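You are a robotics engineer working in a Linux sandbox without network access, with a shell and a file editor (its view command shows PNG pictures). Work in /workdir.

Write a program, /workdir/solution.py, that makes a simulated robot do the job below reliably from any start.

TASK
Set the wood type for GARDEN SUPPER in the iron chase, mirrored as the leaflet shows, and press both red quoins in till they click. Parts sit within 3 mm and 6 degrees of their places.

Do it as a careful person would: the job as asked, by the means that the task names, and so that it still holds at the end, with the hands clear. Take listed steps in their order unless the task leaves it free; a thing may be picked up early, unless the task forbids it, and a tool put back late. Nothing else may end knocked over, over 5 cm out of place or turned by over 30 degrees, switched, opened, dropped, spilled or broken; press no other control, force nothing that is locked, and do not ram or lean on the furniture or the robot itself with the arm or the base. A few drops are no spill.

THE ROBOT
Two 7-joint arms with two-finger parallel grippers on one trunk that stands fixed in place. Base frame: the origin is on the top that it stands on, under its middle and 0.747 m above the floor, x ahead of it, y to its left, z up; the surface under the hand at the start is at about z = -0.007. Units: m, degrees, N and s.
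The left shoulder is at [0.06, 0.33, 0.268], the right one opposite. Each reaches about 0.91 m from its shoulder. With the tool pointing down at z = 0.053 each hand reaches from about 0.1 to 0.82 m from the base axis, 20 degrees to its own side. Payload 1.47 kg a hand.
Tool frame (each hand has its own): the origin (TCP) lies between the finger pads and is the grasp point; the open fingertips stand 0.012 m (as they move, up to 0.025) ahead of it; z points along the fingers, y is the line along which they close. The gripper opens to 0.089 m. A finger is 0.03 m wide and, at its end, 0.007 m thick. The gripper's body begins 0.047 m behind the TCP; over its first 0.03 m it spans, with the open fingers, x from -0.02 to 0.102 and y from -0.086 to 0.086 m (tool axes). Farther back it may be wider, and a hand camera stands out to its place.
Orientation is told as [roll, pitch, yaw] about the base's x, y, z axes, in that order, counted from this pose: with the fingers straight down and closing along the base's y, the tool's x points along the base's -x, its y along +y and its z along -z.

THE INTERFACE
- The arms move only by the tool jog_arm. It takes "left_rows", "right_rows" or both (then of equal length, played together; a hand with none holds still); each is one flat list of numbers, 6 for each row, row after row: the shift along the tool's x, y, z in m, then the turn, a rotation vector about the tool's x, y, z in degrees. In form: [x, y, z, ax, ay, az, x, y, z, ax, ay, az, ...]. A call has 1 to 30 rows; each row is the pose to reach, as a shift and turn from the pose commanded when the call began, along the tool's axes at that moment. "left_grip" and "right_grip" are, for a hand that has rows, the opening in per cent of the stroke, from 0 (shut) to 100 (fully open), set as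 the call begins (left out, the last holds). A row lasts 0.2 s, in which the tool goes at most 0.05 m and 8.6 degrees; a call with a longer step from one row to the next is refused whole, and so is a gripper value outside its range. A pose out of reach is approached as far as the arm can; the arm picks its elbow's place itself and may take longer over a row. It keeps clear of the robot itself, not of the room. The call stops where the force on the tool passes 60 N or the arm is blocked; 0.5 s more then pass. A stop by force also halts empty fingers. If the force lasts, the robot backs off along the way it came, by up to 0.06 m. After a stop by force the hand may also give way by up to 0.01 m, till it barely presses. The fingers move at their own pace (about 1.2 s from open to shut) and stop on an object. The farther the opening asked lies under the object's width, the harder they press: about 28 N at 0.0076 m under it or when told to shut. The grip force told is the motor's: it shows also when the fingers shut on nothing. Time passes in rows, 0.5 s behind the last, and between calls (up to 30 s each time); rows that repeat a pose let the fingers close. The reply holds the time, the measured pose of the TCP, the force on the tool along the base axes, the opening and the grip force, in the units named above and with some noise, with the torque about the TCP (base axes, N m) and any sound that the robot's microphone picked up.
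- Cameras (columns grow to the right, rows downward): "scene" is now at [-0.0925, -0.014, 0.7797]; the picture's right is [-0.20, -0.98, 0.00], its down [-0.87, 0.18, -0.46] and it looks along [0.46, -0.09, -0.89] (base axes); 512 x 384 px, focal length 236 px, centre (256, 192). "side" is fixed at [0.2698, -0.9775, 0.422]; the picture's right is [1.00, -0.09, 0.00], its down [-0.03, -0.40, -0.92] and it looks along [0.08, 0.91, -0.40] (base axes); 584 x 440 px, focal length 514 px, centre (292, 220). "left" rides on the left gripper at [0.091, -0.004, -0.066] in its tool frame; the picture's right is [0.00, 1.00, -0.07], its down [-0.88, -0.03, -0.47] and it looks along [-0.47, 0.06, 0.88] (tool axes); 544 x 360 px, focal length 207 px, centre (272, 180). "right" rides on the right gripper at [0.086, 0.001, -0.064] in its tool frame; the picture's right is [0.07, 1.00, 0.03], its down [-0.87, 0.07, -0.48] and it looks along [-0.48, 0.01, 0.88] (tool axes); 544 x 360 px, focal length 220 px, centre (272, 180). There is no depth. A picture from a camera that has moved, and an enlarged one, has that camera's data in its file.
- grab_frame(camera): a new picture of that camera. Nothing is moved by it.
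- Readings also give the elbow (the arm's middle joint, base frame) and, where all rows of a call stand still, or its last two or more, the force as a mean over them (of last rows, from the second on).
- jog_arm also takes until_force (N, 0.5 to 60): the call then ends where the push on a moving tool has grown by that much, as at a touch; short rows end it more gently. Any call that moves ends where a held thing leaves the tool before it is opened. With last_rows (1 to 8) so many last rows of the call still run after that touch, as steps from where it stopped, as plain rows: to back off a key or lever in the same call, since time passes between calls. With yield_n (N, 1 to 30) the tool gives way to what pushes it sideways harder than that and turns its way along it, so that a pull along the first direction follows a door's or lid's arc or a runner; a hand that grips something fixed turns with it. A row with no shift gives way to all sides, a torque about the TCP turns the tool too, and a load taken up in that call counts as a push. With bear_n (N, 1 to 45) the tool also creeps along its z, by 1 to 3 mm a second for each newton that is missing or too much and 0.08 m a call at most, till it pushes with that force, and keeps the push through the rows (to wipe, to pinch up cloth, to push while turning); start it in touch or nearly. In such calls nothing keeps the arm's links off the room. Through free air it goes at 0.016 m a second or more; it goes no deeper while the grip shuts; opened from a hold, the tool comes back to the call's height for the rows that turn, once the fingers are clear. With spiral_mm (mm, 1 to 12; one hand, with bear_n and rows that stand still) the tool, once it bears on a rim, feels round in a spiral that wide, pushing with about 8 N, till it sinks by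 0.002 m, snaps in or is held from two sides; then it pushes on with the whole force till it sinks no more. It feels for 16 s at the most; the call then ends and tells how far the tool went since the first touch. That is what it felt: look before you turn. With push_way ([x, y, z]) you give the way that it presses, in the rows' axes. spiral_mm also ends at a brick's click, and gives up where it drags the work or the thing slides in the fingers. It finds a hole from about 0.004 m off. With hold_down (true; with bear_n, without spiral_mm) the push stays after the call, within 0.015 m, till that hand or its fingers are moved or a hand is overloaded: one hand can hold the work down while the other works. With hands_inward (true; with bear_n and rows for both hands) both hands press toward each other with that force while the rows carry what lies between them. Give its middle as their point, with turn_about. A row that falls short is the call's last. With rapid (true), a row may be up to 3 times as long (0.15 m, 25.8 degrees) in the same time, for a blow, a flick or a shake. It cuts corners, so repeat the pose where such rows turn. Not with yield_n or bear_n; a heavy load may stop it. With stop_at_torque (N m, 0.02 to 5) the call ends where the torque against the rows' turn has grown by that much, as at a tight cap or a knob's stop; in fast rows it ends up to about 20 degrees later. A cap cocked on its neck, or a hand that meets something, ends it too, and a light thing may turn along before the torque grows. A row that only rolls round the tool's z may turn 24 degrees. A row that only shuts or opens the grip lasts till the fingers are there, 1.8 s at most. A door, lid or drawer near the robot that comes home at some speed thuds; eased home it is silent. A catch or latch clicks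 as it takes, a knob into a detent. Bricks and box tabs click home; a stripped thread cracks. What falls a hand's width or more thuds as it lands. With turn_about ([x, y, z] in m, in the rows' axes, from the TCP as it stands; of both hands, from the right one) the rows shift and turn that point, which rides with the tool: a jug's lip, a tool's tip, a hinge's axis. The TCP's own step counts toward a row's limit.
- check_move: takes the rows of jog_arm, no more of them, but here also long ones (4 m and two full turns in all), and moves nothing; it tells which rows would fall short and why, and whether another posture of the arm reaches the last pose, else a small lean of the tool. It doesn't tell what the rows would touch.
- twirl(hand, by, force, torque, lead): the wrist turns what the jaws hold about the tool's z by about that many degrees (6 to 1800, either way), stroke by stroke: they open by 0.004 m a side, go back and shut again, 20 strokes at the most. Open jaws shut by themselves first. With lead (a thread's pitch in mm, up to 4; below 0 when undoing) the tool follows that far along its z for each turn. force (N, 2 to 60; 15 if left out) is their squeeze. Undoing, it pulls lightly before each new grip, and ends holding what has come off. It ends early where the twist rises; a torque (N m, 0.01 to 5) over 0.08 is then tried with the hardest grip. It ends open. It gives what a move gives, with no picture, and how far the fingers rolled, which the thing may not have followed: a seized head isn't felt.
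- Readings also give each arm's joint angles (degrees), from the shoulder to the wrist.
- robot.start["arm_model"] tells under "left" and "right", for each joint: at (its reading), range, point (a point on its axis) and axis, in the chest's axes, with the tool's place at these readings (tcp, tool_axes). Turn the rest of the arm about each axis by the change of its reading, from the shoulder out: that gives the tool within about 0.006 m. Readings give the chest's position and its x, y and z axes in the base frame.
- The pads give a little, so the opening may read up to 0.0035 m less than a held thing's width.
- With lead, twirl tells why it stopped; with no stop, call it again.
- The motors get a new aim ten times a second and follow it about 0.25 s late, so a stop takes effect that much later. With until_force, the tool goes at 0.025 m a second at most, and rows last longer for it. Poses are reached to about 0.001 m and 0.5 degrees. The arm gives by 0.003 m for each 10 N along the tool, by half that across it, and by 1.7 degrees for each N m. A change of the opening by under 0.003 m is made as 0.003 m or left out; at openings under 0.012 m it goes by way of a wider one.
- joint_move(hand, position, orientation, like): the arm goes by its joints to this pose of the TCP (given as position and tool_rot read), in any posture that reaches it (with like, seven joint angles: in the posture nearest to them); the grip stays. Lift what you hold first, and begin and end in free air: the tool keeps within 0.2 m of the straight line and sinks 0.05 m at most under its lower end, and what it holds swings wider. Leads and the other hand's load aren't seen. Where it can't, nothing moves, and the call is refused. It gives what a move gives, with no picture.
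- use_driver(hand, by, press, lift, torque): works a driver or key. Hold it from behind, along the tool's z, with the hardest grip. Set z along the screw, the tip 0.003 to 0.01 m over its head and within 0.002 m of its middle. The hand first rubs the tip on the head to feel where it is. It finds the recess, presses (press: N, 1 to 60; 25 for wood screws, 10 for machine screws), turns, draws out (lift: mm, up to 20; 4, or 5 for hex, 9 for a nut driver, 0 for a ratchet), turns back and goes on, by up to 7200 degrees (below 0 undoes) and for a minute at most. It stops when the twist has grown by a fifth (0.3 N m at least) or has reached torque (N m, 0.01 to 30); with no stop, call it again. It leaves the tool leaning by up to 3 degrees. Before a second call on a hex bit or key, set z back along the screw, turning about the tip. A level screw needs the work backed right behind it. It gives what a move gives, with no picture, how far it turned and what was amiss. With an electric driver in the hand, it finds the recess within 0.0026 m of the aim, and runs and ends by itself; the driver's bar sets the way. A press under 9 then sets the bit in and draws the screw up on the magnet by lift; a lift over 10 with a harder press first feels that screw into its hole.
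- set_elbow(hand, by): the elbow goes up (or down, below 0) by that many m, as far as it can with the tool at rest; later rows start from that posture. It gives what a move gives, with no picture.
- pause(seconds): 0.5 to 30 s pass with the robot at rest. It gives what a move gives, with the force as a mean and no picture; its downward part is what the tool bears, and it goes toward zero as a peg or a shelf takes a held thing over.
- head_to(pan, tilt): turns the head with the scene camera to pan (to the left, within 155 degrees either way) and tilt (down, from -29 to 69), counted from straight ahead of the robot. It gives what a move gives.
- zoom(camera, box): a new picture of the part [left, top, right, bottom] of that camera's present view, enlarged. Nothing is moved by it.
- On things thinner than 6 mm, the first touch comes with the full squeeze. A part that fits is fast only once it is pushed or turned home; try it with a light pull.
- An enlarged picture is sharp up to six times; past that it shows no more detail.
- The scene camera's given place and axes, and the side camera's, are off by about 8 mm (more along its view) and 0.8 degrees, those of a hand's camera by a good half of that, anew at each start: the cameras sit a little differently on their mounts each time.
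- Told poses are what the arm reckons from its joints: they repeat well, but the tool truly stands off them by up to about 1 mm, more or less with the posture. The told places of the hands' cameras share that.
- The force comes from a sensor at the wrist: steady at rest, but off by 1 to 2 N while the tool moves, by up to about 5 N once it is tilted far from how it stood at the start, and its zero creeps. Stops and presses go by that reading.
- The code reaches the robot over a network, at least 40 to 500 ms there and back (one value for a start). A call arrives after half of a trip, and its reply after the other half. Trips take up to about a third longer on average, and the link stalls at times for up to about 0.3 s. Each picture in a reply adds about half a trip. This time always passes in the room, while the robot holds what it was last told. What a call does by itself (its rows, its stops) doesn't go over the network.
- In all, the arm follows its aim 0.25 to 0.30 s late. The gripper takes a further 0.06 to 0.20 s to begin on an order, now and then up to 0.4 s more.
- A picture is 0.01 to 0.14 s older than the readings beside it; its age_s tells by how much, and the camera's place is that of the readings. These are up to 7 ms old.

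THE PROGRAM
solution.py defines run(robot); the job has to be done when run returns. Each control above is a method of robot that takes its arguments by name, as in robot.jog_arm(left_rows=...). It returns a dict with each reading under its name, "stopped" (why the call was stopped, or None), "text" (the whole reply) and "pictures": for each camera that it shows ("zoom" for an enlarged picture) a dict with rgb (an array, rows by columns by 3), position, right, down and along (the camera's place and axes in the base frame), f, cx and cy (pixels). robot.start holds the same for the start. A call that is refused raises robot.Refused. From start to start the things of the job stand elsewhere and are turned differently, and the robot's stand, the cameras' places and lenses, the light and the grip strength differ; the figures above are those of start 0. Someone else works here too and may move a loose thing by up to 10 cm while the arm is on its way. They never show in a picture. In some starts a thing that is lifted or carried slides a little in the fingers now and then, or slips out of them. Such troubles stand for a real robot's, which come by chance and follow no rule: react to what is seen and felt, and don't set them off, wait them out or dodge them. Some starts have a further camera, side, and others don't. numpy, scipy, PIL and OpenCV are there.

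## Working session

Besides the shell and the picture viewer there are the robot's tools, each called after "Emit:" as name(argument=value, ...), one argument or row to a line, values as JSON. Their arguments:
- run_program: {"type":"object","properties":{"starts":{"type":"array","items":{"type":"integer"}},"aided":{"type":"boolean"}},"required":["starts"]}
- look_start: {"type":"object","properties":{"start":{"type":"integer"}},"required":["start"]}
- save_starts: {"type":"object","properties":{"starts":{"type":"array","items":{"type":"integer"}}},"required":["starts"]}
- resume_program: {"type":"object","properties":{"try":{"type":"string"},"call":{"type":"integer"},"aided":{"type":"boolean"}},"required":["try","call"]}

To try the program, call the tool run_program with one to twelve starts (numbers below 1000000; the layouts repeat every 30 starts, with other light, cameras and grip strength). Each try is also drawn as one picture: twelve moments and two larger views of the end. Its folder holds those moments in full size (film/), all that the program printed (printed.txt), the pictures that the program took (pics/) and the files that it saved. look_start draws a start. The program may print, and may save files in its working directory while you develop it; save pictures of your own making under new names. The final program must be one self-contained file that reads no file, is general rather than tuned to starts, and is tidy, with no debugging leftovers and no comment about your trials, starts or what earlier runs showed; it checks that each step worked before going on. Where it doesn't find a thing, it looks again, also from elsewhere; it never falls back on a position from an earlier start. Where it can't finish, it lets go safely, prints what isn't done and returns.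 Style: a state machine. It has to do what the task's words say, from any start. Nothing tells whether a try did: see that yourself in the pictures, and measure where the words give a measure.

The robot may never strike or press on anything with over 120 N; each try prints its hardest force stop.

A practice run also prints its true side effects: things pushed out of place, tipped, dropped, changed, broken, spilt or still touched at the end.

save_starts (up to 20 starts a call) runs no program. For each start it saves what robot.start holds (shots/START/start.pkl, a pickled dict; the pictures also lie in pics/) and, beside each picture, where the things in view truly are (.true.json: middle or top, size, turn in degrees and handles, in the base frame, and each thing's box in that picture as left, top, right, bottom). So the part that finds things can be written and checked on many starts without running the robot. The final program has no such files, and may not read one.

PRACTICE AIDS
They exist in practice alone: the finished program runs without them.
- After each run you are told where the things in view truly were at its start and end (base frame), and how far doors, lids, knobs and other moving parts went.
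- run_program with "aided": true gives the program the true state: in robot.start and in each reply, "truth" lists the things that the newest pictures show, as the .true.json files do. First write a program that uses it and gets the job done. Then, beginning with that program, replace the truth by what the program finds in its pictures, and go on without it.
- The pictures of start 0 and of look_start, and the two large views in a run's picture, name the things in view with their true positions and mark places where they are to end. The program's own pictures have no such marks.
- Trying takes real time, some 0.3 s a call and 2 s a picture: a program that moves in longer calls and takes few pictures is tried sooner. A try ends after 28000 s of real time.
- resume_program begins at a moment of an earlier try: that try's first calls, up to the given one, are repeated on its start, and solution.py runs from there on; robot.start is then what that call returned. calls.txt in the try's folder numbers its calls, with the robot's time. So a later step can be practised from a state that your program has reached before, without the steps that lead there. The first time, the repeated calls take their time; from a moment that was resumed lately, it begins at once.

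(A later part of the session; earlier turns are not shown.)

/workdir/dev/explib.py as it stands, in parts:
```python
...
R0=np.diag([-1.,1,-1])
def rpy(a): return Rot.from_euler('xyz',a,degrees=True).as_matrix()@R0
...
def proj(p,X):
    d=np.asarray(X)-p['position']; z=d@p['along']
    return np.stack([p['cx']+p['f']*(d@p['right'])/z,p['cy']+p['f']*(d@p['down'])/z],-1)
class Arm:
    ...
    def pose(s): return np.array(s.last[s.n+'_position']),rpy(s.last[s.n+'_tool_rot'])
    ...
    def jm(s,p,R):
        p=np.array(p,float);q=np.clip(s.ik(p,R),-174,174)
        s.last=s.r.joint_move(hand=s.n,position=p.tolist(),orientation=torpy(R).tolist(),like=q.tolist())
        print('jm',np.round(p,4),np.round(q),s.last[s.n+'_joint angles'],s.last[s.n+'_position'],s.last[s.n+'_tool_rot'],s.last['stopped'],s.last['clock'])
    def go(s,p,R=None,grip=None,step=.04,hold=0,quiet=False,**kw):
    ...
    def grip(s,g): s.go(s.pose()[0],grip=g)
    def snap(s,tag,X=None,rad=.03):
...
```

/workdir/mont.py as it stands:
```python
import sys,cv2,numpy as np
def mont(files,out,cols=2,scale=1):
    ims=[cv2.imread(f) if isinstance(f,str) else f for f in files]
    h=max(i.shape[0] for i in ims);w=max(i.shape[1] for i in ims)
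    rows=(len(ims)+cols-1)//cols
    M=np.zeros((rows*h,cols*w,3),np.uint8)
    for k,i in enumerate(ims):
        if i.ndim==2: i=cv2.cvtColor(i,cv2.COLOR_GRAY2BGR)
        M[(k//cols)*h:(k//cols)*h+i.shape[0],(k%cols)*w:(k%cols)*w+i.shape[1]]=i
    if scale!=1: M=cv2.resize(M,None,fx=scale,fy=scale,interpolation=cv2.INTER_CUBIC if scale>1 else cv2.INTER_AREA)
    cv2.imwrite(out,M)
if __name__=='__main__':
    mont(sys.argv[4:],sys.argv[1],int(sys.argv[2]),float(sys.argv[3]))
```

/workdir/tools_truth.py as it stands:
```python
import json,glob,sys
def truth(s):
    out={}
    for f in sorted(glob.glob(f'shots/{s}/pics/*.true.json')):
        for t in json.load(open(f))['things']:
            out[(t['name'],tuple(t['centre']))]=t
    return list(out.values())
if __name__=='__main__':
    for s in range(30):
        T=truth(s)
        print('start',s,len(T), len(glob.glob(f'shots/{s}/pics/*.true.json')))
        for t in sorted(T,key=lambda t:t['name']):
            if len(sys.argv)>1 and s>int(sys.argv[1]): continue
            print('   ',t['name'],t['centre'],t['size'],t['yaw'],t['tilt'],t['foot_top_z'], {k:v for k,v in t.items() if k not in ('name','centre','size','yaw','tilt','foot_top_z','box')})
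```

Emit:
run_program(
  starts=[0],
  aided=true,
)

```text
start 0: the program ran to its end; ended at 82 s after 42 calls; force stops 0; side effects: none; picture: runs/007_start0/film.png
truly, at the start (base frame, m): iron chase middle [0.337, -0.085, 0.003], turned -89.0 degrees; letter g block middle [0.144, -0.077, 0.005], turned -43.0 degrees; letter a block middle [0.493, -0.171, 0.005], turned 142.0 degrees; letter r block middle [0.255, 0.049, 0.005], turned -20.0 degrees; letter d block middle [0.414, -0.443, 0.011], turned -99.0 degrees; letter e block middle [0.394, 0.234, 0.011], turned 82.0 degrees; letter n block middle [0.193, -0.163, 0.005], turned -107.0 degrees; spacing strip middle [0.354, -0.338, 0.005], turned 129.0 degrees; leaf block middle [0.493, -0.039, 0.005], turned 1.0 degrees; daisy block middle [0.167, -0.215, 0.005], turned 157.0 degrees; leaf block middle [0.331, 0.324, 0.011], turned -38.0 degrees; spacing strip middle [0.314, -0.389, 0.005], turned 142.0 degrees; letter s block middle [0.474, 0.081, 0.011], turned -146.0 degrees; letter u block middle [0.11, 0.08, 0.005], turned -3.0 degrees; letter p block middle [0.527, -0.383, 0.008], turned -85.0 degrees; letter p block middle [0.394, 0.177, 0.011], turned 101.0 degrees
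truly, at the end (base frame, m): iron chase middle [0.337, -0.085, 0.003], turned -89.0 degrees; letter g block middle [0.144, -0.077, 0.005], turned -43.0 degrees; letter a block middle [0.493, -0.171, 0.005], turned 142.0 degrees; letter r block middle [0.255, 0.049, 0.005], turned -20.0 degrees; letter d block middle [0.414, -0.443, 0.011], turned -99.0 degrees; letter e block middle [0.394, 0.234, 0.011], turned 82.0 degrees; letter n block middle [0.193, -0.163, 0.005], turned -107.0 degrees; spacing strip middle [0.354, -0.338, 0.005], turned 129.0 degrees; leaf block middle [0.493, -0.039, 0.005], turned 1.0 degrees; daisy block middle [0.167, -0.215, 0.005], turned 157.0 degrees; leaf block middle [0.331, 0.324, 0.011], turned -38.0 degrees; spacing strip middle [0.314, -0.389, 0.005], turned 142.0 degrees; letter s block middle [0.474, 0.081, 0.011], turned -146.0 degrees; letter u block middle [0.11, 0.08, 0.005], turned -3.0 degrees; letter p block middle [0.527, -0.383, 0.008], turned -85.0 degrees; letter p block middle [0.394, 0.177, 0.011], turned 101.0 degrees
67, -0.085, 0.14] [-0.1, 0.0, 179.9] None 18.8
jm [ 0.337 -0.105  0.14 ] [ 39. -14.   0. 148.  -0.  47. -51.] [40.5, -14.3, -1.6, 147.6, -0.5, 46.6, -50.9] [0.3372, -0.1055, 0.1394] [0.0, 0.1, -89.8] None 23.0
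jm [ 0.3653 -0.2165  0.06  ] [  20.   -8.    0.  158.   -0.   30. -170.] [24.7, -7.7, -4.4, 157.7, -1.4, 30.2, -168.4] [0.365, -0.2163, 0.06] [-0.2, 0.3, 10.0] None 27.8
jm [ 0.385 -0.233  0.06 ] [ 17.  -5.   0. 155.  -0.  30. 107.] [14.7, -5.3, 2.0, 155.4, 0.6, 29.9, 106.1] [0.385, -0.2327, 0.0596] [0.0, -0.1, 90.0] None 34.9
jm [ 0.405 -0.213  0.06 ] [ 19.  -1.   0. 150.  -0.  31.  19.] [18.7, -1.1, 0.2, 150.4, -0.4, 30.7, 19.0] [0.4047, -0.2127, 0.0603] [0.2, 0.0, -179.9] None 38.4
jm [ 0.385 -0.193  0.06 ] [ 23.  -3.   0. 153.  -0.  30. -67.] [22.3, -3.0, 0.5, 152.8, -0.1, 30.1, -67.4] [0.3854, -0.1932, 0.0599] [0.1, 0.0, -89.7] None 41.8
jm [ 0.3703 -0.5285  0.06  ] [-33.  -0.   0. 150.  -0.  31. 137.] [-11.7, -0.5, -21.0, 149.8, -0.2, 30.5, 137.5] [0.37, -0.5288, 0.0599] [-0.1, -0.2, 10.0] None 47.5
jm [ 0.39  -0.545  0.06 ] [-33.   4.   0. 144.  -0.  32.  57.] [-30.2, 3.7, -2.7, 144.5, -0.1, 31.7, 57.2] [0.3903, -0.5446, 0.0598] [0.1, 0.2, 90.0] None 50.9
jm [ 0.41  -0.525  0.06 ] [-29.   5.   0. 143.  -0.  32. -29.] [-31.5, 4.7, 2.4, 143.4, -0.4, 31.7, -29.1] [0.4095, -0.525, 0.0596] [0.1, 0.2, -179.7] None 54.3
jm [ 0.39  -0.505  0.06 ] [ -28.    0.    0.  149.   -0.   31. -118.] [-32.8, 0.5, 4.8, 148.6, 0.1, 30.8, -118.0] [0.3904, -0.5052, 0.0597] [0.2, 0.0, -90.0] None 57.8
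jm [ 0.213 -0.163  0.065] [ 47. -33.   0. 174.  -0.  36.  47.] [46.4, -32.5, 1.8, 176.5, 1.2, 36.0, 46.9] [0.2128, -0.1629, 0.0645] [0.2, 0.1, -179.9] None 62.7
jm [ 0.193 -0.143  0.065] [ 55. -32.   0. 174.  -0.  36. -35.] [54.6, -31.7, 0.2, 176.1, -0.1, 35.5, -35.2] [0.1928, -0.1431, 0.0646] [0.2, -0.1, -89.9] None 66.1
jm [ 0.35 -0.4   0.2 ] [-14. -33.   0. 152.  -0.  61. -14.] [-13.0, -33.0, -0.7, 151.5, -0.1, 61.4, -13.4] [0.3505, -0.4002, 0.2003] [-0.2, 0.1, 179.9] None 69.2
jm [0.4543 0.0775 0.071 ] [  33.   14.    0.  128.   -0.   38. -137.] [30.7, 13.8, 1.9, 128.0, -0.8, 38.4, -136.9] [0.4545, 0.0776, 0.0713] [0.2, 0.1, 9.8] None 72.7
jm [0.474 0.061 0.071] [ 33.  18.   0. 122.  -0.  40. -57.] [32.9, 17.7, 0.2, 122.4, -0.2, 40.0, -56.5] [0.4737, 0.0605, 0.0708] [0.1, -0.2, 90.2] None 76.0
jm [0.474 0.101 0.071] [ 29.  14.   0. 127.  -0.  38. 119.] [31.4, 14.5, -2.5, 127.3, 1.2, 38.1, 118.1] [0.4745, 0.1014, 0.0704] [0.0, -0.1, -89.8] None 81.1
54.3660728931427
```

```bash
cd /workdir; head -5 runs/007_start0/printed.txt | cut -c1-700; ls runs/007_start0; python3 - <<'E'
import pickle,cv2
from mont import mont
L=pickle.load(open('runs/007_start0/log.pkl','rb'))
g=lambda *t:[l['pic']['rgb'][:,:,::-1] for l in L if l['tag'] in t]
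mont(g('chasez')+g('n','s'),'pics/m.png',3)
mont(g('quoin')+g('chase')[:1],'pics/m2.png',3,.8)
E
```

```text
taken ['stopped', 'text', 'taken', 'truth', 'pictures']
taken ['stopped', 'text', 'taken', 'truth', 'pictures']
[{'name': 'iron chase', 'centre': [0.337, -0.085, 0.003], 'size': [0.178, 0.178, 0.02], 'yaw': -89.0, 'tilt': 0, 'foot_top_z': [-0.007, 0.013]}, {'name': 'letter g block', 'centre': [0.144, -0.077, 0.005], 'size': [0.025, 0.031, 0.024], 'yaw': -43.0, 'tilt': 0, 'foot_top_z': [-0.007, 0.018]}, {'name': 'letter a block', 'centre': [0.493, -0.171, 0.005], 'size': [0.026, 0.031, 0.024], 'yaw': 142.0, 'tilt': 0, 'foot_top_z': [-0.007, 0.018]}, {'name': 'letter r block', 'centre': [0.255, 0.049, 0.005], 'size': [0.024, 0.031, 0.024], 'yaw': -20.0, 'tilt': 0, 'foot_top_z': [-0.007, 0.018]}, {'name': 
jm [0.35 0.4  0.2 ] [-14. -33.   0. 152.  -0.  61. -14.] [-13.2, -33.0, -0.5, 151.6, -0.1, 61.4, -13.5] [0.3502, 0.4005, 0.1998] [0.1, 0.1, -180.0] None 4.6
jm [ 0.3567 -0.0815  0.14  ] [  40.   -8.    0.  142.   -0.   47. -150.] [39.1, -8.3, 0.9, 141.8, 0.0, 46.6, -150.0] [0.3565, -0.0812, 0.139] [-0.2, 0.0, 10.1] None 6.8
calls.txt
film
film.png
log.pkl
pics
printed.txt
solution.py
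```

View /workdir/pics/m.png

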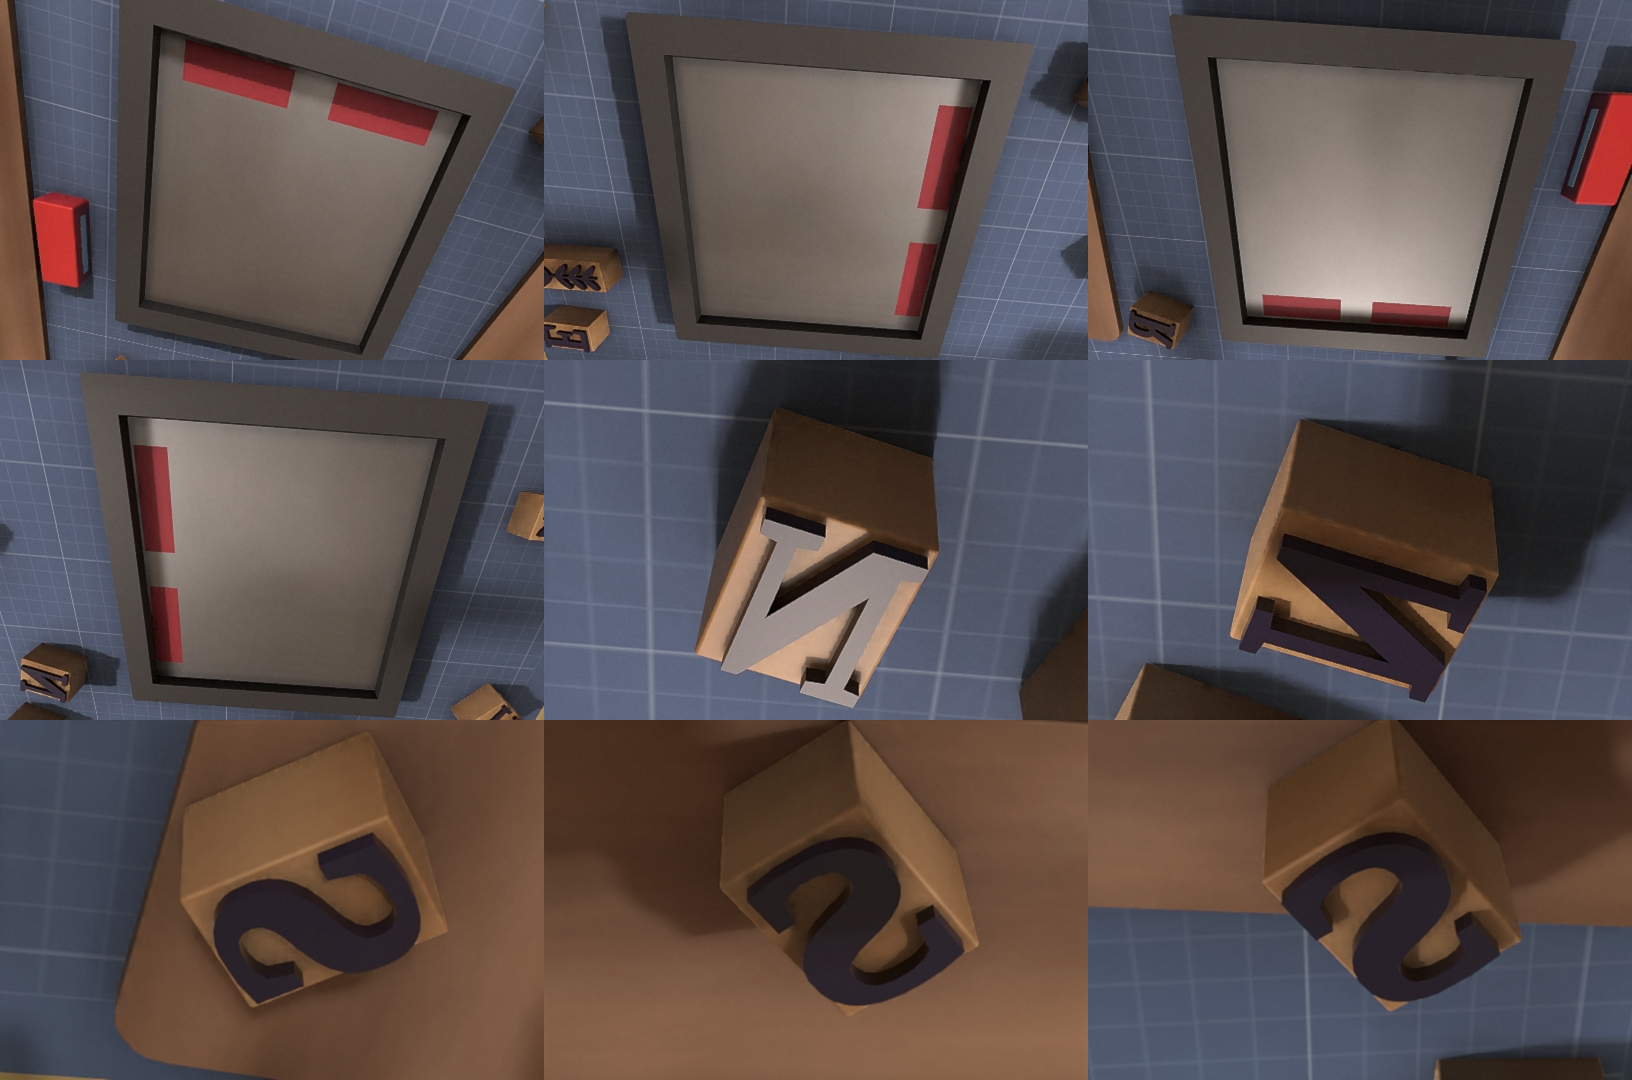

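View /workdir/pics/m2.png

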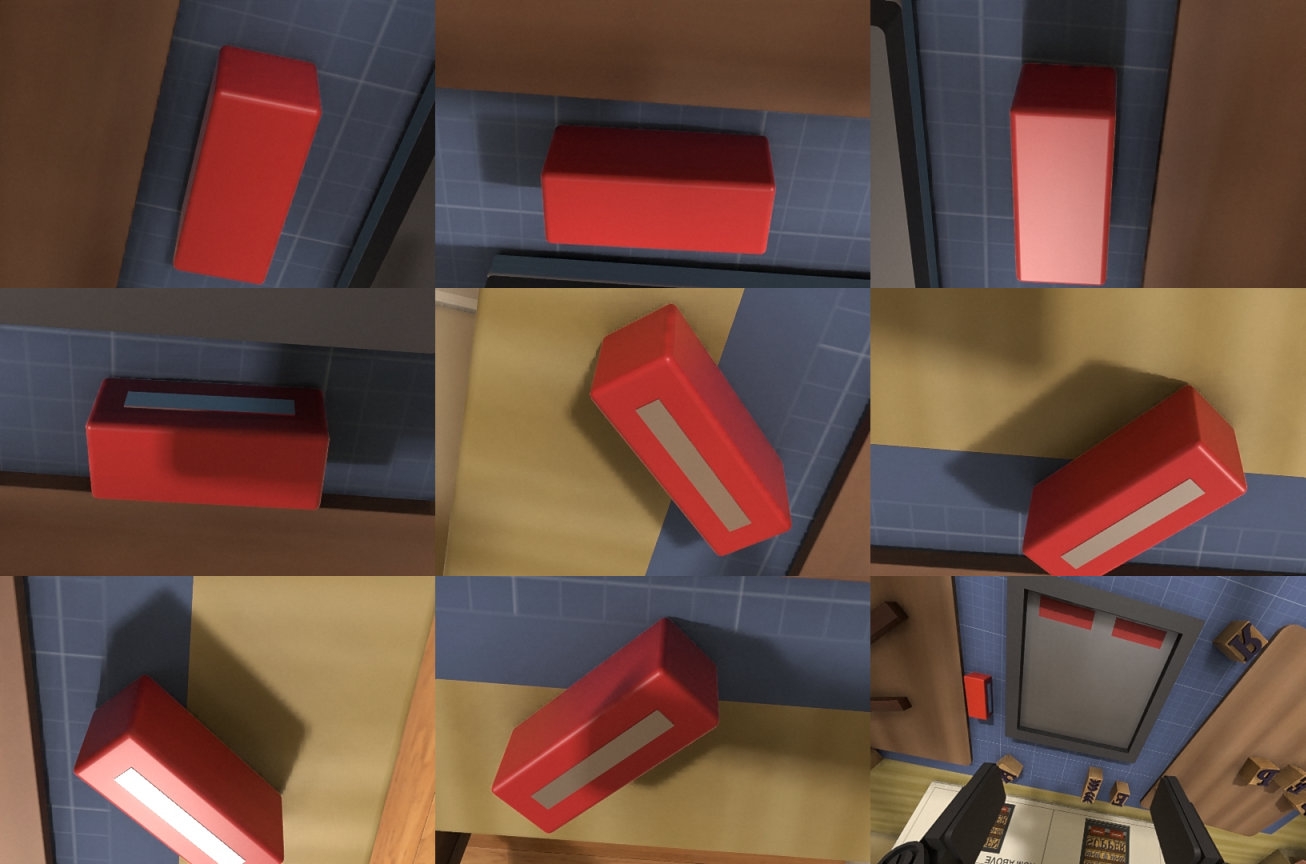

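```bash
cd /workdir; ls . dev runs; pip list 2>/dev/null | head -40; fc-list 2>/dev/null | head; free -g
```

```text
.:
dev
mont.py
pics
runs
shots
solution.py
start0
tools_truth.py

dev:
explib.py

runs:
002_start1
004_start0
006_start0
007_start0
               total        used        free      shared  buff/cache   available
Mem:               3           0           3           0           0           3
Swap:              0           0           0
```

```bash
cd /workdir; python3 - <<'E'
from tools_truth import truth
import numpy as np
from scipy.optimize import linprog
keys=[];rows=[]
for s in range(30):
    for t in truth(s):
        for a in range(3):
            n=t['name']
            if n.startswith('letter') and a>0: n='letter'
            k=(n,a)
            if k not in keys: keys.append(k)
            rows.append((s,keys.index(k),t['size'][a]*1000))
N=30+len(keys);A=[];b=[]
for s,k,v in rows:
    r=np.zeros(N);r[s]=1;r[30+k]=1
    A+= [r,-r]; b+=[np.log(v+.5001),-np.log(v-.5001)]
Aeq=np.zeros((1,N));Aeq[0,30]=1
def rng(i):
    c=np.zeros(N);c[i]=1
    return [round(float(np.exp(sg*linprog(sg*c,A,b,Aeq,[np.log(170)],bounds=(None,None)).fun)),3) for sg in (1,-1)]
for k in range(len(keys)): print(keys[k],rng(30+k))
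S=[np.mean(rng(s)) for s in range(30)];print(np.round(S,4).tolist())
E
cat dev/explib.py > solution.py; cat >> solution.py <<'E'
import time
def run(robot):
    log=[];t0=time.time()
    L=Arm(robot,'left',log);A=Arm(robot,'right',log)
    T=robot.start['truth']
    try:
        L.jm([.35,.4,.2],rpy([0,0,180]))
        c=np.array([.337,-.085,0.0])
        for yaw,h,tilt in ((10,.08,20),(90,.2,25),(180,.08,28),(-90,.1,-10),(-90,.22,0)):
            R=rpy([0,0,yaw])@Rot.from_euler('y',tilt,degrees=True).as_matrix()
            cam=c+[0,0,h+.07]; al=R@A.cR[:,2]; cam=c+al*(h+.07)/al[2]*[.7,.7,1]
            A.jm(cam-R@A.cp,R);A.snap('chasez',c,.12)
        R=rpy([0,0,90]);A.jm(c+[0,0,.05],R)
        for g in (100,75,50,35,20,0):
            A.grip(g);A.go(c+[0,0,.0],until_force=3,step=.002);A.go(c+[0,0,.035],R,quiet=True)
        A.go(c+[0,0,.05]);A.go(c+[.082,0,.05]);A.go(c+[.082,0,.02],until_force=3,step=.002);A.go(c+[.082,0,.05]);
        A.go(c+[-.12,0,.05]);A.go(c+[-.12,0,.0],until_force=3,step=.002);A.go(c+[-.12,0,.1]);
        A.jm([.33,-.08,.15],rpy([0,0,180]))
        R=rpy([0,0,-90])@Rot.from_euler('y',-50,degrees=True).as_matrix()
        A.jm([.33,-.08,.15],rpy([0,0,90]))
        X=np.array([.33,-.08,.15]); cam=X-R@A.cR[:,2]*.25
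        L.jm(cam-R@L.cp,R)
        for g in (0,35,100):
            A.grip(g);L.last={**L.last,**A.last};L.snap('finger',X+[0,0,.01],.09);log[-1]['other']=A.pose()
        A.grip(35);A.jm([.33,-.08,.15],rpy([0,0,180]));L.snap('finger',X+[0,0,.01],.09);log[-1]['other']=A.pose();L.snap('finger',X+[0,0,.06],.18);log[-1]['other']=A.pose()
        A.jm([.33,-.08,.15],rpy([0,0,90]));L.snap('finger',X+[0,0,.06],.18);log[-1]['other']=A.pose()
        A.grip(100)
        L.jm([.35,.4,.2],rpy([0,0,180]))
        for t in T:
            if t['name']=='iron chase' or t['tilt']: continue
            X=np.array(t['centre'])+[0,0,.008]
            H=A if X[1]<0 else L
            for yaw,tilt in ((90,28),(-90,28)):
                R=rpy([0,0,yaw]);
                try: H.jm(X+[0,0,.08]-R[:,0]*(.09 if (yaw>0)==(H is L) else .02),R)
                except robot.Refused as e: print(e);continue
                H.snap(t['name'],X,max(t['size'])*.55+.01)
            H.jm([.35,.4 if H is L else -.4,.2],rpy([0,0,180]))
        R=rpy([0,0,5])@Rot.from_euler('y',-15,degrees=True).as_matrix()
        X=np.array([.60,-.19,.05]); cam=X-R@A.cR[:,2]*.22
        A.jm(cam-R@A.cp,R);A.snap('leaflet');A.snap('leaflet',X,.06)
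    finally:
        pickle.dump(log,open('log.pkl','wb'));print(time.time()-t0)
E
```

```text
('iron chase', 0) [170.0, 170.0]
('iron chase', 1) [170.0, 170.932]
('iron chase', 2) [18.944, 19.003]
('letter g block', 0) [23.926, 24.048]
('letter', 1) [29.885, 30.12]
('letter', 2) [23.075, 23.426]
('letter a block', 0) [24.873, 25.098]
('letter r block', 0) [22.915, 23.06]
('letter d block', 0) [23.394, 23.569]
('letter e block', 0) [19.916, 20.028]
('letter n block', 0) [24.434, 24.572]
('spacing strip', 0) [139.596, 140.192]
('spacing strip', 1) [13.966, 14.046]
('spacing strip', 2) [11.972, 12.105]
('leaf block', 0) [54.89, 55.043]
('leaf block', 1) [19.916, 20.028]
('leaf block', 2) [23.075, 23.426]
('daisy block', 0) [29.885, 30.12]
('daisy block', 1) [19.916, 20.028]
('daisy block', 2) [23.075, 23.426]
('letter s block', 0) [22.05, 22.256]
('letter u block', 0) [25.9, 26.116]
('letter p block', 0) [24.342, 24.423]
[1.046, 1.064, 1.046, 0.953, 1.0, 0.9755, 0.935, 1.006, 1.059, 1.0235, 1.041, 1.076, 0.9465, 0.988, 0.935, 0.9295, 0.959, 1.035, 1.0355, 1.046, 1.0275, 1.0045, 1.071, 1.018, 1.029, 0.982, 1.035, 0.937, 1.0295, 0.929]
```

Emit:
run_program(
  starts=[0],
  aided=true,
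)

```text
start 0: the program ran to its end; ended at 272 s after 126 calls; force stops 1, the hardest at 60 N; side effects: none; picture: runs/008_start0/film.png
truly, at the start (base frame, m): iron chase middle [0.337, -0.085, 0.003], turned -89.0 degrees; letter g block middle [0.144, -0.077, 0.005], turned -43.0 degrees; letter a block middle [0.493, -0.171, 0.005], turned 142.0 degrees; letter r block middle [0.255, 0.049, 0.005], turned -20.0 degrees; letter d block middle [0.414, -0.443, 0.011], turned -99.0 degrees; letter e block middle [0.394, 0.234, 0.011], turned 82.0 degrees; letter n block middle [0.193, -0.163, 0.005], turned -107.0 degrees; spacing strip middle [0.354, -0.338, 0.005], turned 129.0 degrees; leaf block middle [0.493, -0.039, 0.005], turned 1.0 degrees; daisy block middle [0.167, -0.215, 0.005], turned 157.0 degrees; leaf block middle [0.331, 0.324, 0.011], turned -38.0 degrees; spacing strip middle [0.314, -0.389, 0.005], turned 142.0 degrees; letter s block middle [0.474, 0.081, 0.011], turned -146.0 degrees; letter u block middle [0.11, 0.08, 0.005], turned -3.0 degrees; letter p block middle [0.527, -0.383, 0.008], turned -85.0 degrees; letter p block middle [0.394, 0.177, 0.011], turned 101.0 degrees
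truly, at the end (base frame, m): iron chase middle [0.337, -0.085, 0.003], turned -89.0 degrees; letter g block middle [0.144, -0.077, 0.005], turned -43.0 degrees; letter a block middle [0.493, -0.171, 0.005], turned 142.0 degrees; letter r block middle [0.255, 0.049, 0.005], turned -20.0 degrees; letter d block middle [0.414, -0.443, 0.011], turned -99.0 degrees; letter e block middle [0.394, 0.234, 0.011], turned 82.0 degrees; letter n block middle [0.193, -0.163, 0.005], turned -107.0 degrees; spacing strip middle [0.354, -0.338, 0.005], turned 129.0 degrees; leaf block middle [0.493, -0.039, 0.005], turned 1.0 degrees; daisy block middle [0.167, -0.215, 0.005], turned 157.0 degrees; leaf block middle [0.331, 0.324, 0.011], turned -38.0 degrees; spacing strip middle [0.314, -0.389, 0.005], turned 142.0 degrees; letter s block middle [0.474, 0.081, 0.011], turned -146.0 degrees; letter u block middle [0.11, 0.08, 0.005], turned -3.0 degrees; letter p block middle [0.527, -0.383, 0.008], turned -85.0 degrees; letter p block middle [0.394, 0.177, 0.011], turned 101.0 degrees
 [0.0, 0.0, -179.9] None 206.3
jm [0.331 0.414 0.099] [ -17.  -24.    0.  164.   -0.   40. -107.] [-18.3, -24.4, 1.1, 163.9, 1.0, 40.6, -108.2] [0.3306, 0.4142, 0.0993] [0.1, 0.2, 89.9] None 209.3
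jm [0.331 0.304 0.099] [  5. -27.   0. 166.  -0.  41.  95.] [4.6, -27.3, 1.0, 166.1, 0.7, 41.2, 94.9] [0.3309, 0.304, 0.0989] [0.0, 0.0, -90.1] None 215.1
jm [0.35 0.4  0.2 ] [-14. -33.   0. 152.  -0.  61. -14.] [-12.9, -32.8, -0.5, 151.4, -0.5, 61.5, -13.2] [0.3505, 0.3999, 0.1998] [-0.1, -0.2, 179.9] None 218.9
jm [ 0.314 -0.369  0.093] [ -9. -30.   0. 169.  -0.  41.  81.] [-9.8, -29.9, 1.3, 169.1, 0.9, 41.0, 80.8] [0.3141, -0.369, 0.0926] [0.2, 0.0, 89.8] None 222.0
jm [ 0.314 -0.479  0.093] [ -30.  -21.    0.  162.   -0.   38. -120.] [-28.3, -20.8, -2.3, 162.4, -1.4, 38.5, -119.3] [0.3137, -0.4788, 0.0934] [-0.1, 0.0, -90.1] None 227.6
jm [ 0.35 -0.4   0.2 ] [-14. -33.   0. 152.  -0.  61. -14.] [-13.1, -33.0, -0.4, 151.5, -0.5, 61.4, -13.2] [0.3501, -0.4005, 0.2002] [0.2, 0.0, 180.0] None 231.5
jm [0.474 0.171 0.099] [ 21.   6.   0. 133.  -0.  41. -69.] [20.5, 6.5, 0.6, 132.4, -0.3, 41.4, -68.5] [0.474, 0.17, 0.0991] [0.2, -0.2, 90.1] None 233.8
jm [0.474 0.061 0.099] [ 33.  14.   0. 122.  -0.  44. 123.] [34.2, 14.6, -1.3, 121.4, 0.7, 44.1, 122.3] [0.4741, 0.0613, 0.0986] [-0.2, -0.1, -90.1] None 239.2
jm [0.35 0.4  0.2 ] [-14. -33.   0. 152.  -0.  61. -14.] [-13.1, -32.8, -0.6, 151.4, -0.2, 61.5, -13.4] [0.3501, 0.4008, 0.1999] [0.1, -0.1, -179.9] None 243.7
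it found no way there; nothing moved
jm [0.11  0.06  0.093] [ 79. -26.   0. 166.  -0.  39. 169.] [76.1, -25.4, 4.2, 165.9, 2.6, 39.6, 167.8] [0.1096, 0.0598, 0.0928] [0.1, 0.2, -90.0] None 248.9
jm [0.35 0.4  0.2 ] [-14. -33.   0. 152.  -0.  61. -14.] [-13.0, -32.7, -0.6, 151.2, -0.3, 61.7, -13.1] [0.3504, 0.4002, 0.2001] [0.2, -0.2, -179.7] None 254.1
jm [0.394 0.267 0.099] [ 11. -12.   0. 154.  -0.  39. -79.] [13.0, -12.0, -2.4, 153.5, -0.6, 38.6, -79.3] [0.3942, 0.2666, 0.0987] [0.1, 0.1, 89.6] None 256.6
jm [0.394 0.157 0.099] [ 27.  -5.   0. 147.  -0.  39. 117.] [24.3, -5.1, 3.2, 146.4, 0.2, 38.8, 117.1] [0.3938, 0.1566, 0.0987] [0.0, 0.2, -90.3] None 262.1
jm [0.35 0.4  0.2 ] [-14. -33.   0. 152.  -0.  61. -14.] [-13.1, -33.0, -0.7, 151.6, -0.1, 61.3, -13.6] [0.35, 0.3999, 0.1996] [0.3, 0.1, -180.0] None 266.5
jm [ 0.5486 -0.1974  0.1703] [  16.    2.    0.  130.   -5.   34. -165.] [13.9, 1.9, 2.1, 129.6, -5.0, 33.7, -165.2] [0.5488, -0.1968, 0.1707] [0.1, -15.0, 5.0] None 270.6
169.05342817306519
```

```bash
cd /workdir; sed -n 9,36p runs/008_start0/printed.txt | cut -c1-260; grep -v ' None ' runs/008_start0/printed.txt | grep -v '^go' | cut -c1-300; python3 - <<'E'
import pickle,cv2
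from mont import mont
L=pickle.load(open('runs/008_start0/log.pkl','rb'))
g=lambda *t:[l['pic']['rgb'][:,:,::-1] for l in L if l['tag'] in t]
mont([i[::-1,::-1] for i in g('finger','leaflet')],'pics/m.png',3)
E
```

```text
jm [ 0.337 -0.085  0.05 ] [ 41.   2.   0. 150.  -0.  29. 131.] [32.8, 1.7, 8.6, 149.4, -0.5, 29.2, 131.7] [0.337, -0.0857, 0.0498] [0.2, 0.1, 90.1] None 30.0
go [ 0.337  -0.0857  0.0498] [0.337, -0.0855, 0.05] [0.1, 0.1, 90.2] [0.2, 0.4, 0.5] 0.0887 0.1 None 31.1 []
go [ 0.337 -0.085  0.   ] [0.337, -0.0848, 0.0148] [0.1, 0.1, 90.2] [-0.5, 0.2, 1.2] 0.0887 0.1 stopped in row 20 (right hand): the force on the tool changed by as much as was asked; the commanded pose now lies on the row's line, as far along as the tool got 3
go [ 0.3362 -0.0854  0.0347] [0.3368, -0.085, 0.0354] [0.1, -0.3, 89.7] [0.2, 0.3, 0.1] 0.0667 0.1 None 38.7 []
go [ 0.337 -0.085  0.   ] [0.3378, -0.0847, 0.0221] [0.0, -0.3, 89.7] [0.0, 0.1, 0.9] 0.0667 0.1 stopped in row 9 (right hand): the force on the tool changed by as much as was asked; the commanded pose now lies on the row's line, as far along as the tool got 4
go [ 0.3358 -0.0854  0.0346] [0.3366, -0.0852, 0.0347] [0.1, 0.1, 90.2] [-0.1, 0.2, 0.2] 0.045 0.1 None 44.2 []
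go [ 0.337 -0.085  0.   ] [0.3368, -0.085, 0.0261] [0.1, 0.1, 90.2] [0.5, 0.3, 0.5] 0.045 0.1 stopped in row 7 (right hand): the force on the tool changed by as much as was asked; the commanded pose now lies on the row's line, as far along as the tool got 46.4
go [ 0.3368 -0.0848  0.0352] [0.3368, -0.0848, 0.035] [0.0, 0.1, 89.7] [0.3, 0.6, 0.1] 0.0307 0.0 None 48.9 []
go [ 0.337 -0.085  0.   ] [0.3371, -0.0845, 0.0274] [0.0, 0.1, 89.7] [-0.1, -0.3, 0.7] 0.0307 0.1 stopped in row 6 (right hand): the force on the tool changed by as much as was asked; the commanded pose now lies on the row's line, as far along as the tool got 
go [ 0.3364 -0.0854  0.0349] [0.3368, -0.0853, 0.0354] [0.0, 0.1, 90.2] [0.0, 0.2, -0.1] 0.018 0.1 None 53.8 []
go [ 0.337 -0.085  0.   ] [0.337, -0.0851, 0.0278] [0.0, 0.1, 90.2] [0.3, 0.1, 0.9] 0.018 0.1 stopped in row 6 (right hand): the force on the tool changed by as much as was asked; the commanded pose now lies on the row's line, as far along as the tool got 55.8
go [ 0.3366 -0.0853  0.0348] [0.3367, -0.0853, 0.0346] [0.0, 0.1, 90.2] [0.2, 0.1, 0.4] 0.0 22.7 None 58.4 []
go [ 0.337 -0.085  0.   ] [0.3369, -0.0854, 0.0269] [0.1, 0.1, 90.2] [0.5, -0.2, 1.8] 0.0 0.1 stopped in row 6 (right hand): the force on the tool passed its limit at 60 N (the readings are from after the stop); the commanded pose is now the measured one 60.4 
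go [ 0.337 -0.085  0.05 ] [0.3375, -0.0857, 0.0506] [-0.1, -0.1, 90.2] [0.4, 0.0, 0.7] 0.0 0.1 None 62.7 ['stops so far: 1, the hardest at 60 N']
go [ 0.419 -0.085  0.05 ] [0.4195, -0.0851, 0.0491] [0.1, 0.0, 90.2] [0.4, 0.3, 0.4] 0.0 0.1 None 64.2 ['stops so far: 1, the hardest at 60 N']
go [ 0.419 -0.085  0.02 ] [0.4195, -0.0843, 0.0373] [0.0, 0.0, 90.1] [-0.1, 0.2, 0.9] 0.0 0.0 stopped in row 9 (right hand): the force on the tool changed by as much as was asked; the commanded pose now lies on the row's line, as far along as the tool got 66.9
go [ 0.419 -0.085  0.05 ] [0.4183, -0.0852, 0.05] [-0.1, -0.1, 90.2] [0.2, 0.2, 0.3] 0.0 0.0 None 68.1 ['stops so far: 1, the hardest at 60 N']
go [ 0.217 -0.085  0.05 ] [0.2169, -0.0846, 0.0497] [-0.1, 0.0, 90.2] [0.0, 0.0, 0.2] 0.0 0.0 None 70.4 ['stops so far: 1, the hardest at 60 N']
go [ 0.217 -0.085  0.   ] [0.2172, -0.0849, 0.0176] [0.0, 0.0, 90.1] [0.0, 0.3, 0.9] 0.0 0.0 stopped in row 19 (right hand): the force on the tool changed by as much as was asked; the commanded pose now lies on the row's line, as far along as the tool got 75.0
go [ 0.217 -0.085  0.1  ] [0.2169, -0.0852, 0.1] [-0.2, -0.2, 90.2] [0.4, 0.6, 0.4] 0.0 0.0 None 76.5 ['stops so far: 1, the hardest at 60 N']
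jm [ 0.33 -0.08  0.15] [ 43. -13.   0. 145.  -0.  49.  43.] [42.8, -13.4, 0.0, 144.9, -0.1, 48.4, 42.9] [0.3301, -0.0802, 0.1502] [-0.1, 0.2, 179.9] None 79.5
jm [ 0.33 -0.08  0.15] [ 43. -13.   0. 145.  -0.  49. 133.] [42.0, -13.3, 0.9, 144.7, 0.0, 48.5, 132.7] [0.3299, -0.0802, 0.1502] [-0.2, 0.1, 90.1] None 82.4
jm [0.3328 0.0543 0.2272] [ 27. -29.   0. 156.  66.  48.  72.] [26.2, -28.6, 0.7, 156.0, 66.4, 48.6, 71.5] [0.3324, 0.0543, 0.2269] [0.2, -49.9, -90.4] None 85.4
go [ 0.3299 -0.0802  0.1502] [0.3299, -0.0802, 0.1501] [-0.2, 0.1, 90.2] [0.1, 0.1, 0.0] 0.0 0.1 None 86.6 ['stops so far: 1, the hardest at 60 N']
go [ 0.3299 -0.0802  0.1501] [0.3299, -0.0802, 0.1501] [-0.2, 0.1, 90.2] [0.2, 0.2, 0.0] 0.0307 0.2 None 88.7 ['stops so far: 1, the hardest at 60 N']
go [ 0.3299 -0.0802  0.1501] [0.3299, -0.0802, 0.15] [-0.2, 0.1, 90.2] [0.3, 0.2, 0.1] 0.0887 0.1 None 91.5 ['stops so far: 1, the hardest at 60 N']
go [ 0.3299 -0.0802  0.15  ] [0.33, -0.0802, 0.15] [-0.2, 0.1, 90.2] [0.3, 0.3, 0.1] 0.0316 0.0 None 94.2 ['stops so far: 1, the hardest at 60 N']
jm [ 0.33 -0.08  0.15] [ 43. -13.   0. 145.  -0.  49.  43.] [42.5, -13.3, 0.3, 144.8, 0.1, 48.4, 42.8] [0.33, -0.0801, 0.1497] [-0.1, 0.1, 179.9] None 97.2
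taken ['stopped', 'text', 'taken', 'truth', 'pictures']
taken ['stopped', 'text', 'taken', 'truth', 'pictures']
it found no way there; nothing moved
it found no way there; nothing moved
it found no way there; nothing moved
169.05342817306519
```

View /workdir/pics/m.png

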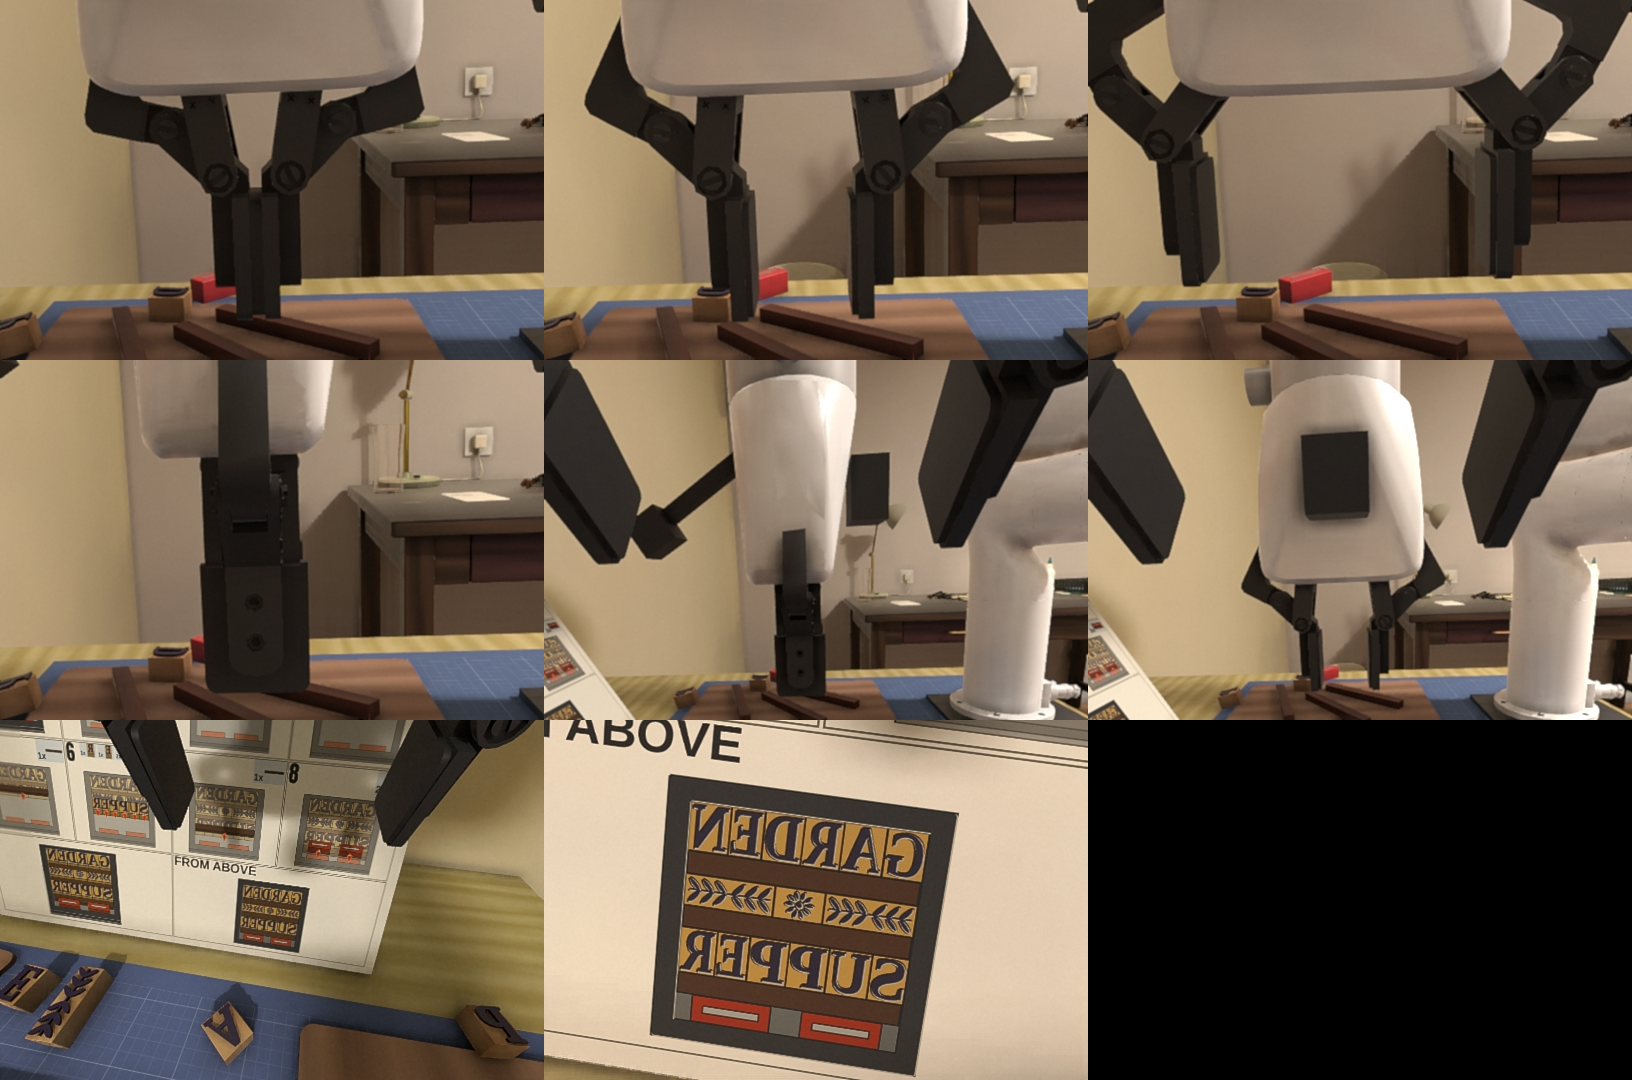

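```bash
cd /workdir; python3 -c "import matplotlib" ; find / -iname "*.ttf" 2>/dev/null | head -3; cat > dev/meas.py <<'E'
import numpy as np,cv2,pickle,sys
from scipy.spatial.transform import Rotation as Rot
from scipy.optimize import least_squares
sys.path.insert(0,'/workdir')
from mont import mont
def rv(w): return cv2.Rodrigues(np.asarray(w,float))[0]
class V:
    def __init__(s,l):
        p=l['pic'];s.l=l;s.rgb=p['rgb'];s.img=cv2.GaussianBlur(p['rgb'].astype(np.float32),(0,0),.7)
        s.p0=np.array(p['position']);R=np.stack([p['right'],p['down'],p['along']],1);u,_,vt=np.linalg.svd(R);s.R0=u@vt
        s.f=p['f'];s.c=np.array([p['cx'],p['cy']])-.5;s.set(np.zeros(8))
    def set(s,m):
        s.p=s.p0+s.R0@m[:3]*1e-3;s.R=s.R0@rv(np.radians(m[3:6]));s.k=m[6:8] if len(m)>6 else (0,0)
    def pr(s,X):
        d=(X-s.p)@s.R;x=d[:,:2]/d[:,2:]
        return s.c+s.f*x*(1+s.k[0]*.01+s.k[1]*.01*(x**2).sum(1,keepdims=True))
    def edges(s,P,T,r):
        uv=s.pr(P);t=s.pr(P+T*1e-4)-uv;t/=np.linalg.norm(t,axis=1,keepdims=True);n=t[:,::-1]*[1,-1]
        o=np.arange(-r-1,r+1.01,.5)
        pr=0
        for k in (-1.5,0,1.5):
            g=(uv+k*t)[:,None]+o[None,:,None]*n[:,None]
            pr=pr+cv2.remap(s.img,g.astype(np.float32),None,cv2.INTER_LINEAR,borderMode=cv2.BORDER_REPLICATE)/3
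        d=np.linalg.norm(pr[:,2:]-pr[:,:-2],axis=2);o=o[1:-1]
        pk=(d[:,1:-1]>=d[:,:-2])&(d[:,1:-1]>d[:,2:])
        sc=pk*np.sqrt(d[:,1:-1])*np.exp(-.5*(o[1:-1]/(r*.6))**2)
        i=sc.argmax(1)+1;a=np.arange(len(i))
        de=(d[a,i-1]-d[a,i+1])/(2*(d[a,i-1]-2*d[a,i]+d[a,i+1])-1e-6)
        h,w=s.img.shape[:2]
        ok=(sc.max(1)>0)&(d[a,i]>3)&(uv>4).all(1)&(uv<[w-4,h-4]).all(1)
        return uv+n*(o[i]+.5*np.clip(de,-1,1))[:,None],n,ok
def seg(a,b,n=30):
    a=np.array(a,float);b=np.array(b,float);t=np.linspace(.04,.96,n)[:,None]
    return a+(b-a)*t,np.tile((b-a)/np.linalg.norm(b-a),(n,1))
def rect(x0,x1,y0,y1,z,n=30):
    c=[(x0,y0,z),(x1,y0,z),(x1,y1,z),(x0,y1,z)]
    return [seg(c[i],c[(i+1)%4],n) for i in range(4)]
def hidden(P,cam,lo,hi):
    d=cam-P;t0=(np.array(lo)+1e-2-P)/d;t1=(np.array(hi)-1e-2-P)/d
    a=np.minimum(t0,t1).max(1);b=np.maximum(t0,t1).min(1)
    return (a<b)&(b>0)
def chase(d):
    ox,oy,ix,iy,h,fl,m0,m1,my0,my1=d
    S=rect(-ox,ox,-oy,oy,h)+rect(-ix,ix,-iy,iy,h)+rect(-ix,ix,-iy,iy,0)+rect(-ox,ox,-oy,oy,-fl)+rect(m0,m1,my0,my1,0,12)+rect(-m1,-m0,my0,my1,0,12)
    B=[((-ox,-oy,-fl),(-ix,oy,h)),((ix,-oy,-fl),(ox,oy,h)),((-ox,-oy,-fl),(ox,-iy,h)),((-ox,iy,-fl),(ox,oy,h)),((-ox,-oy,-fl),(ox,oy,0))]
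    return np.vstack([s[0] for s in S]),np.vstack([s[1] for s in S]),B
if __name__=='__main__':
    Ls=pickle.load(open('runs/007_start0/log.pkl','rb'))+pickle.load(open('runs/008_start0/log.pkl','rb'))
    Vs=[V(l) for l in Ls if l['tag'] in('chasez','chase')]
    x=np.r_[np.zeros(8),337,-85,2.4,0,0,-89,np.array([85,85,71,71,10,9,8,58,-70,-52])*1.046]
    def geo(x):
        P,T,B=chase(x[14:]);R=Rot.from_euler('xyz',x[11:14],degrees=True).as_matrix()
        for v in Vs: v.set(x[:8])
        return (P@R.T+x[8:11])*1e-3,T@R.T,P,B,R
    for r,free in [(16,0),(12,0),(8,0),(6,0),(5,1),(4,1),(3,1),(2,1),(2,2),(2,2)]:
        fr=[0,1,2,3,4,5,8,9,10,13]+(list(range(14,24)) if free else [])+([6,7,11,12] if free>1 else [])
        W,T,P,B,R=geo(x);M=[]
        for v in Vs:
            cam=R.T@(v.p*1e3-x[8:11]);q,n,ok=v.edges(W,T,r)
            for b in B: ok&=~hidden(P,cam,*b)
            M.append((q,n,ok))
        def res(y,split=False):
            z=x.copy();z[fr]=y;W=geo(z)[0]
            o=[((v.pr(W[ok])-q[ok])*n[ok]).sum(1) for v,(q,n,ok) in zip(Vs,M)]
            return o if split else np.concatenate(o+[(y-x[fr])*.1])
        s=least_squares(res,x[fr],loss='cauchy',f_scale=r/4);x[fr]=s.x
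        if r==2: print(r,np.round(x[:14],2).tolist(),np.round(x[14:]/1.046,2).tolist(),np.round([np.median(abs(e)) for e in res(s.x,True)],2))
    W=geo(x)[0];ims=[]
    for v,(q,n,ok) in list(zip(Vs,M))[-4:]:
        im=v.rgb[:,:,::-1].copy()
        for p in v.pr(W[ok]): im[int(round(p[1])),int(round(p[0]))]=(0,255,0)
        ims.append(im)
    mont(ims,'pics/m.png',2)
E
python3 dev/meas.py
```

```text
2 [0.39, 0.54, 4.41, -0.15, -0.09, -0.65, 0.0, 0.0, 336.92, -85.19, 3.24, 0.0, 0.0, -89.13] [84.82, 85.01, 70.81, 70.92, 9.41, -9.18, 10.0, 59.77, -70.36, -53.74] [0.09 0.13 0.14 0.13 0.13 0.12 0.11 0.17 0.29 0.23 0.34 0.24 0.26]
2 [0.37, 0.53, 4.4, -0.16, -0.08, -0.66, 0.02, 0.01, 336.91, -85.18, 3.45, 0.01, -0.04, -89.11] [84.8, 84.96, 70.79, 70.9, 9.24, -9.54, 10.0, 59.77, -70.36, -53.74] [0.1  0.12 0.15 0.12 0.14 0.12 0.1  0.14 0.28 0.2  0.37 0.23 0.27]
2 [0.46, 0.52, 4.54, -0.15, -0.1, -0.63, -0.08, -0.1, 336.98, -85.21, 3.18, -0.03, 0.02, -89.15] [84.89, 85.05, 70.79, 70.9, 9.12, -9.41, 10.0, 59.77, -70.36, -53.74] [0.12 0.15 0.13 0.14 0.13 0.16 0.12 0.2  0.29 0.24 0.3  0.28 0.23]Traceback (most recent call last):
  File "<string>", line 1, in <module>
    import matplotlib
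ModuleNotFoundError: No module named 'matplotlib'
```

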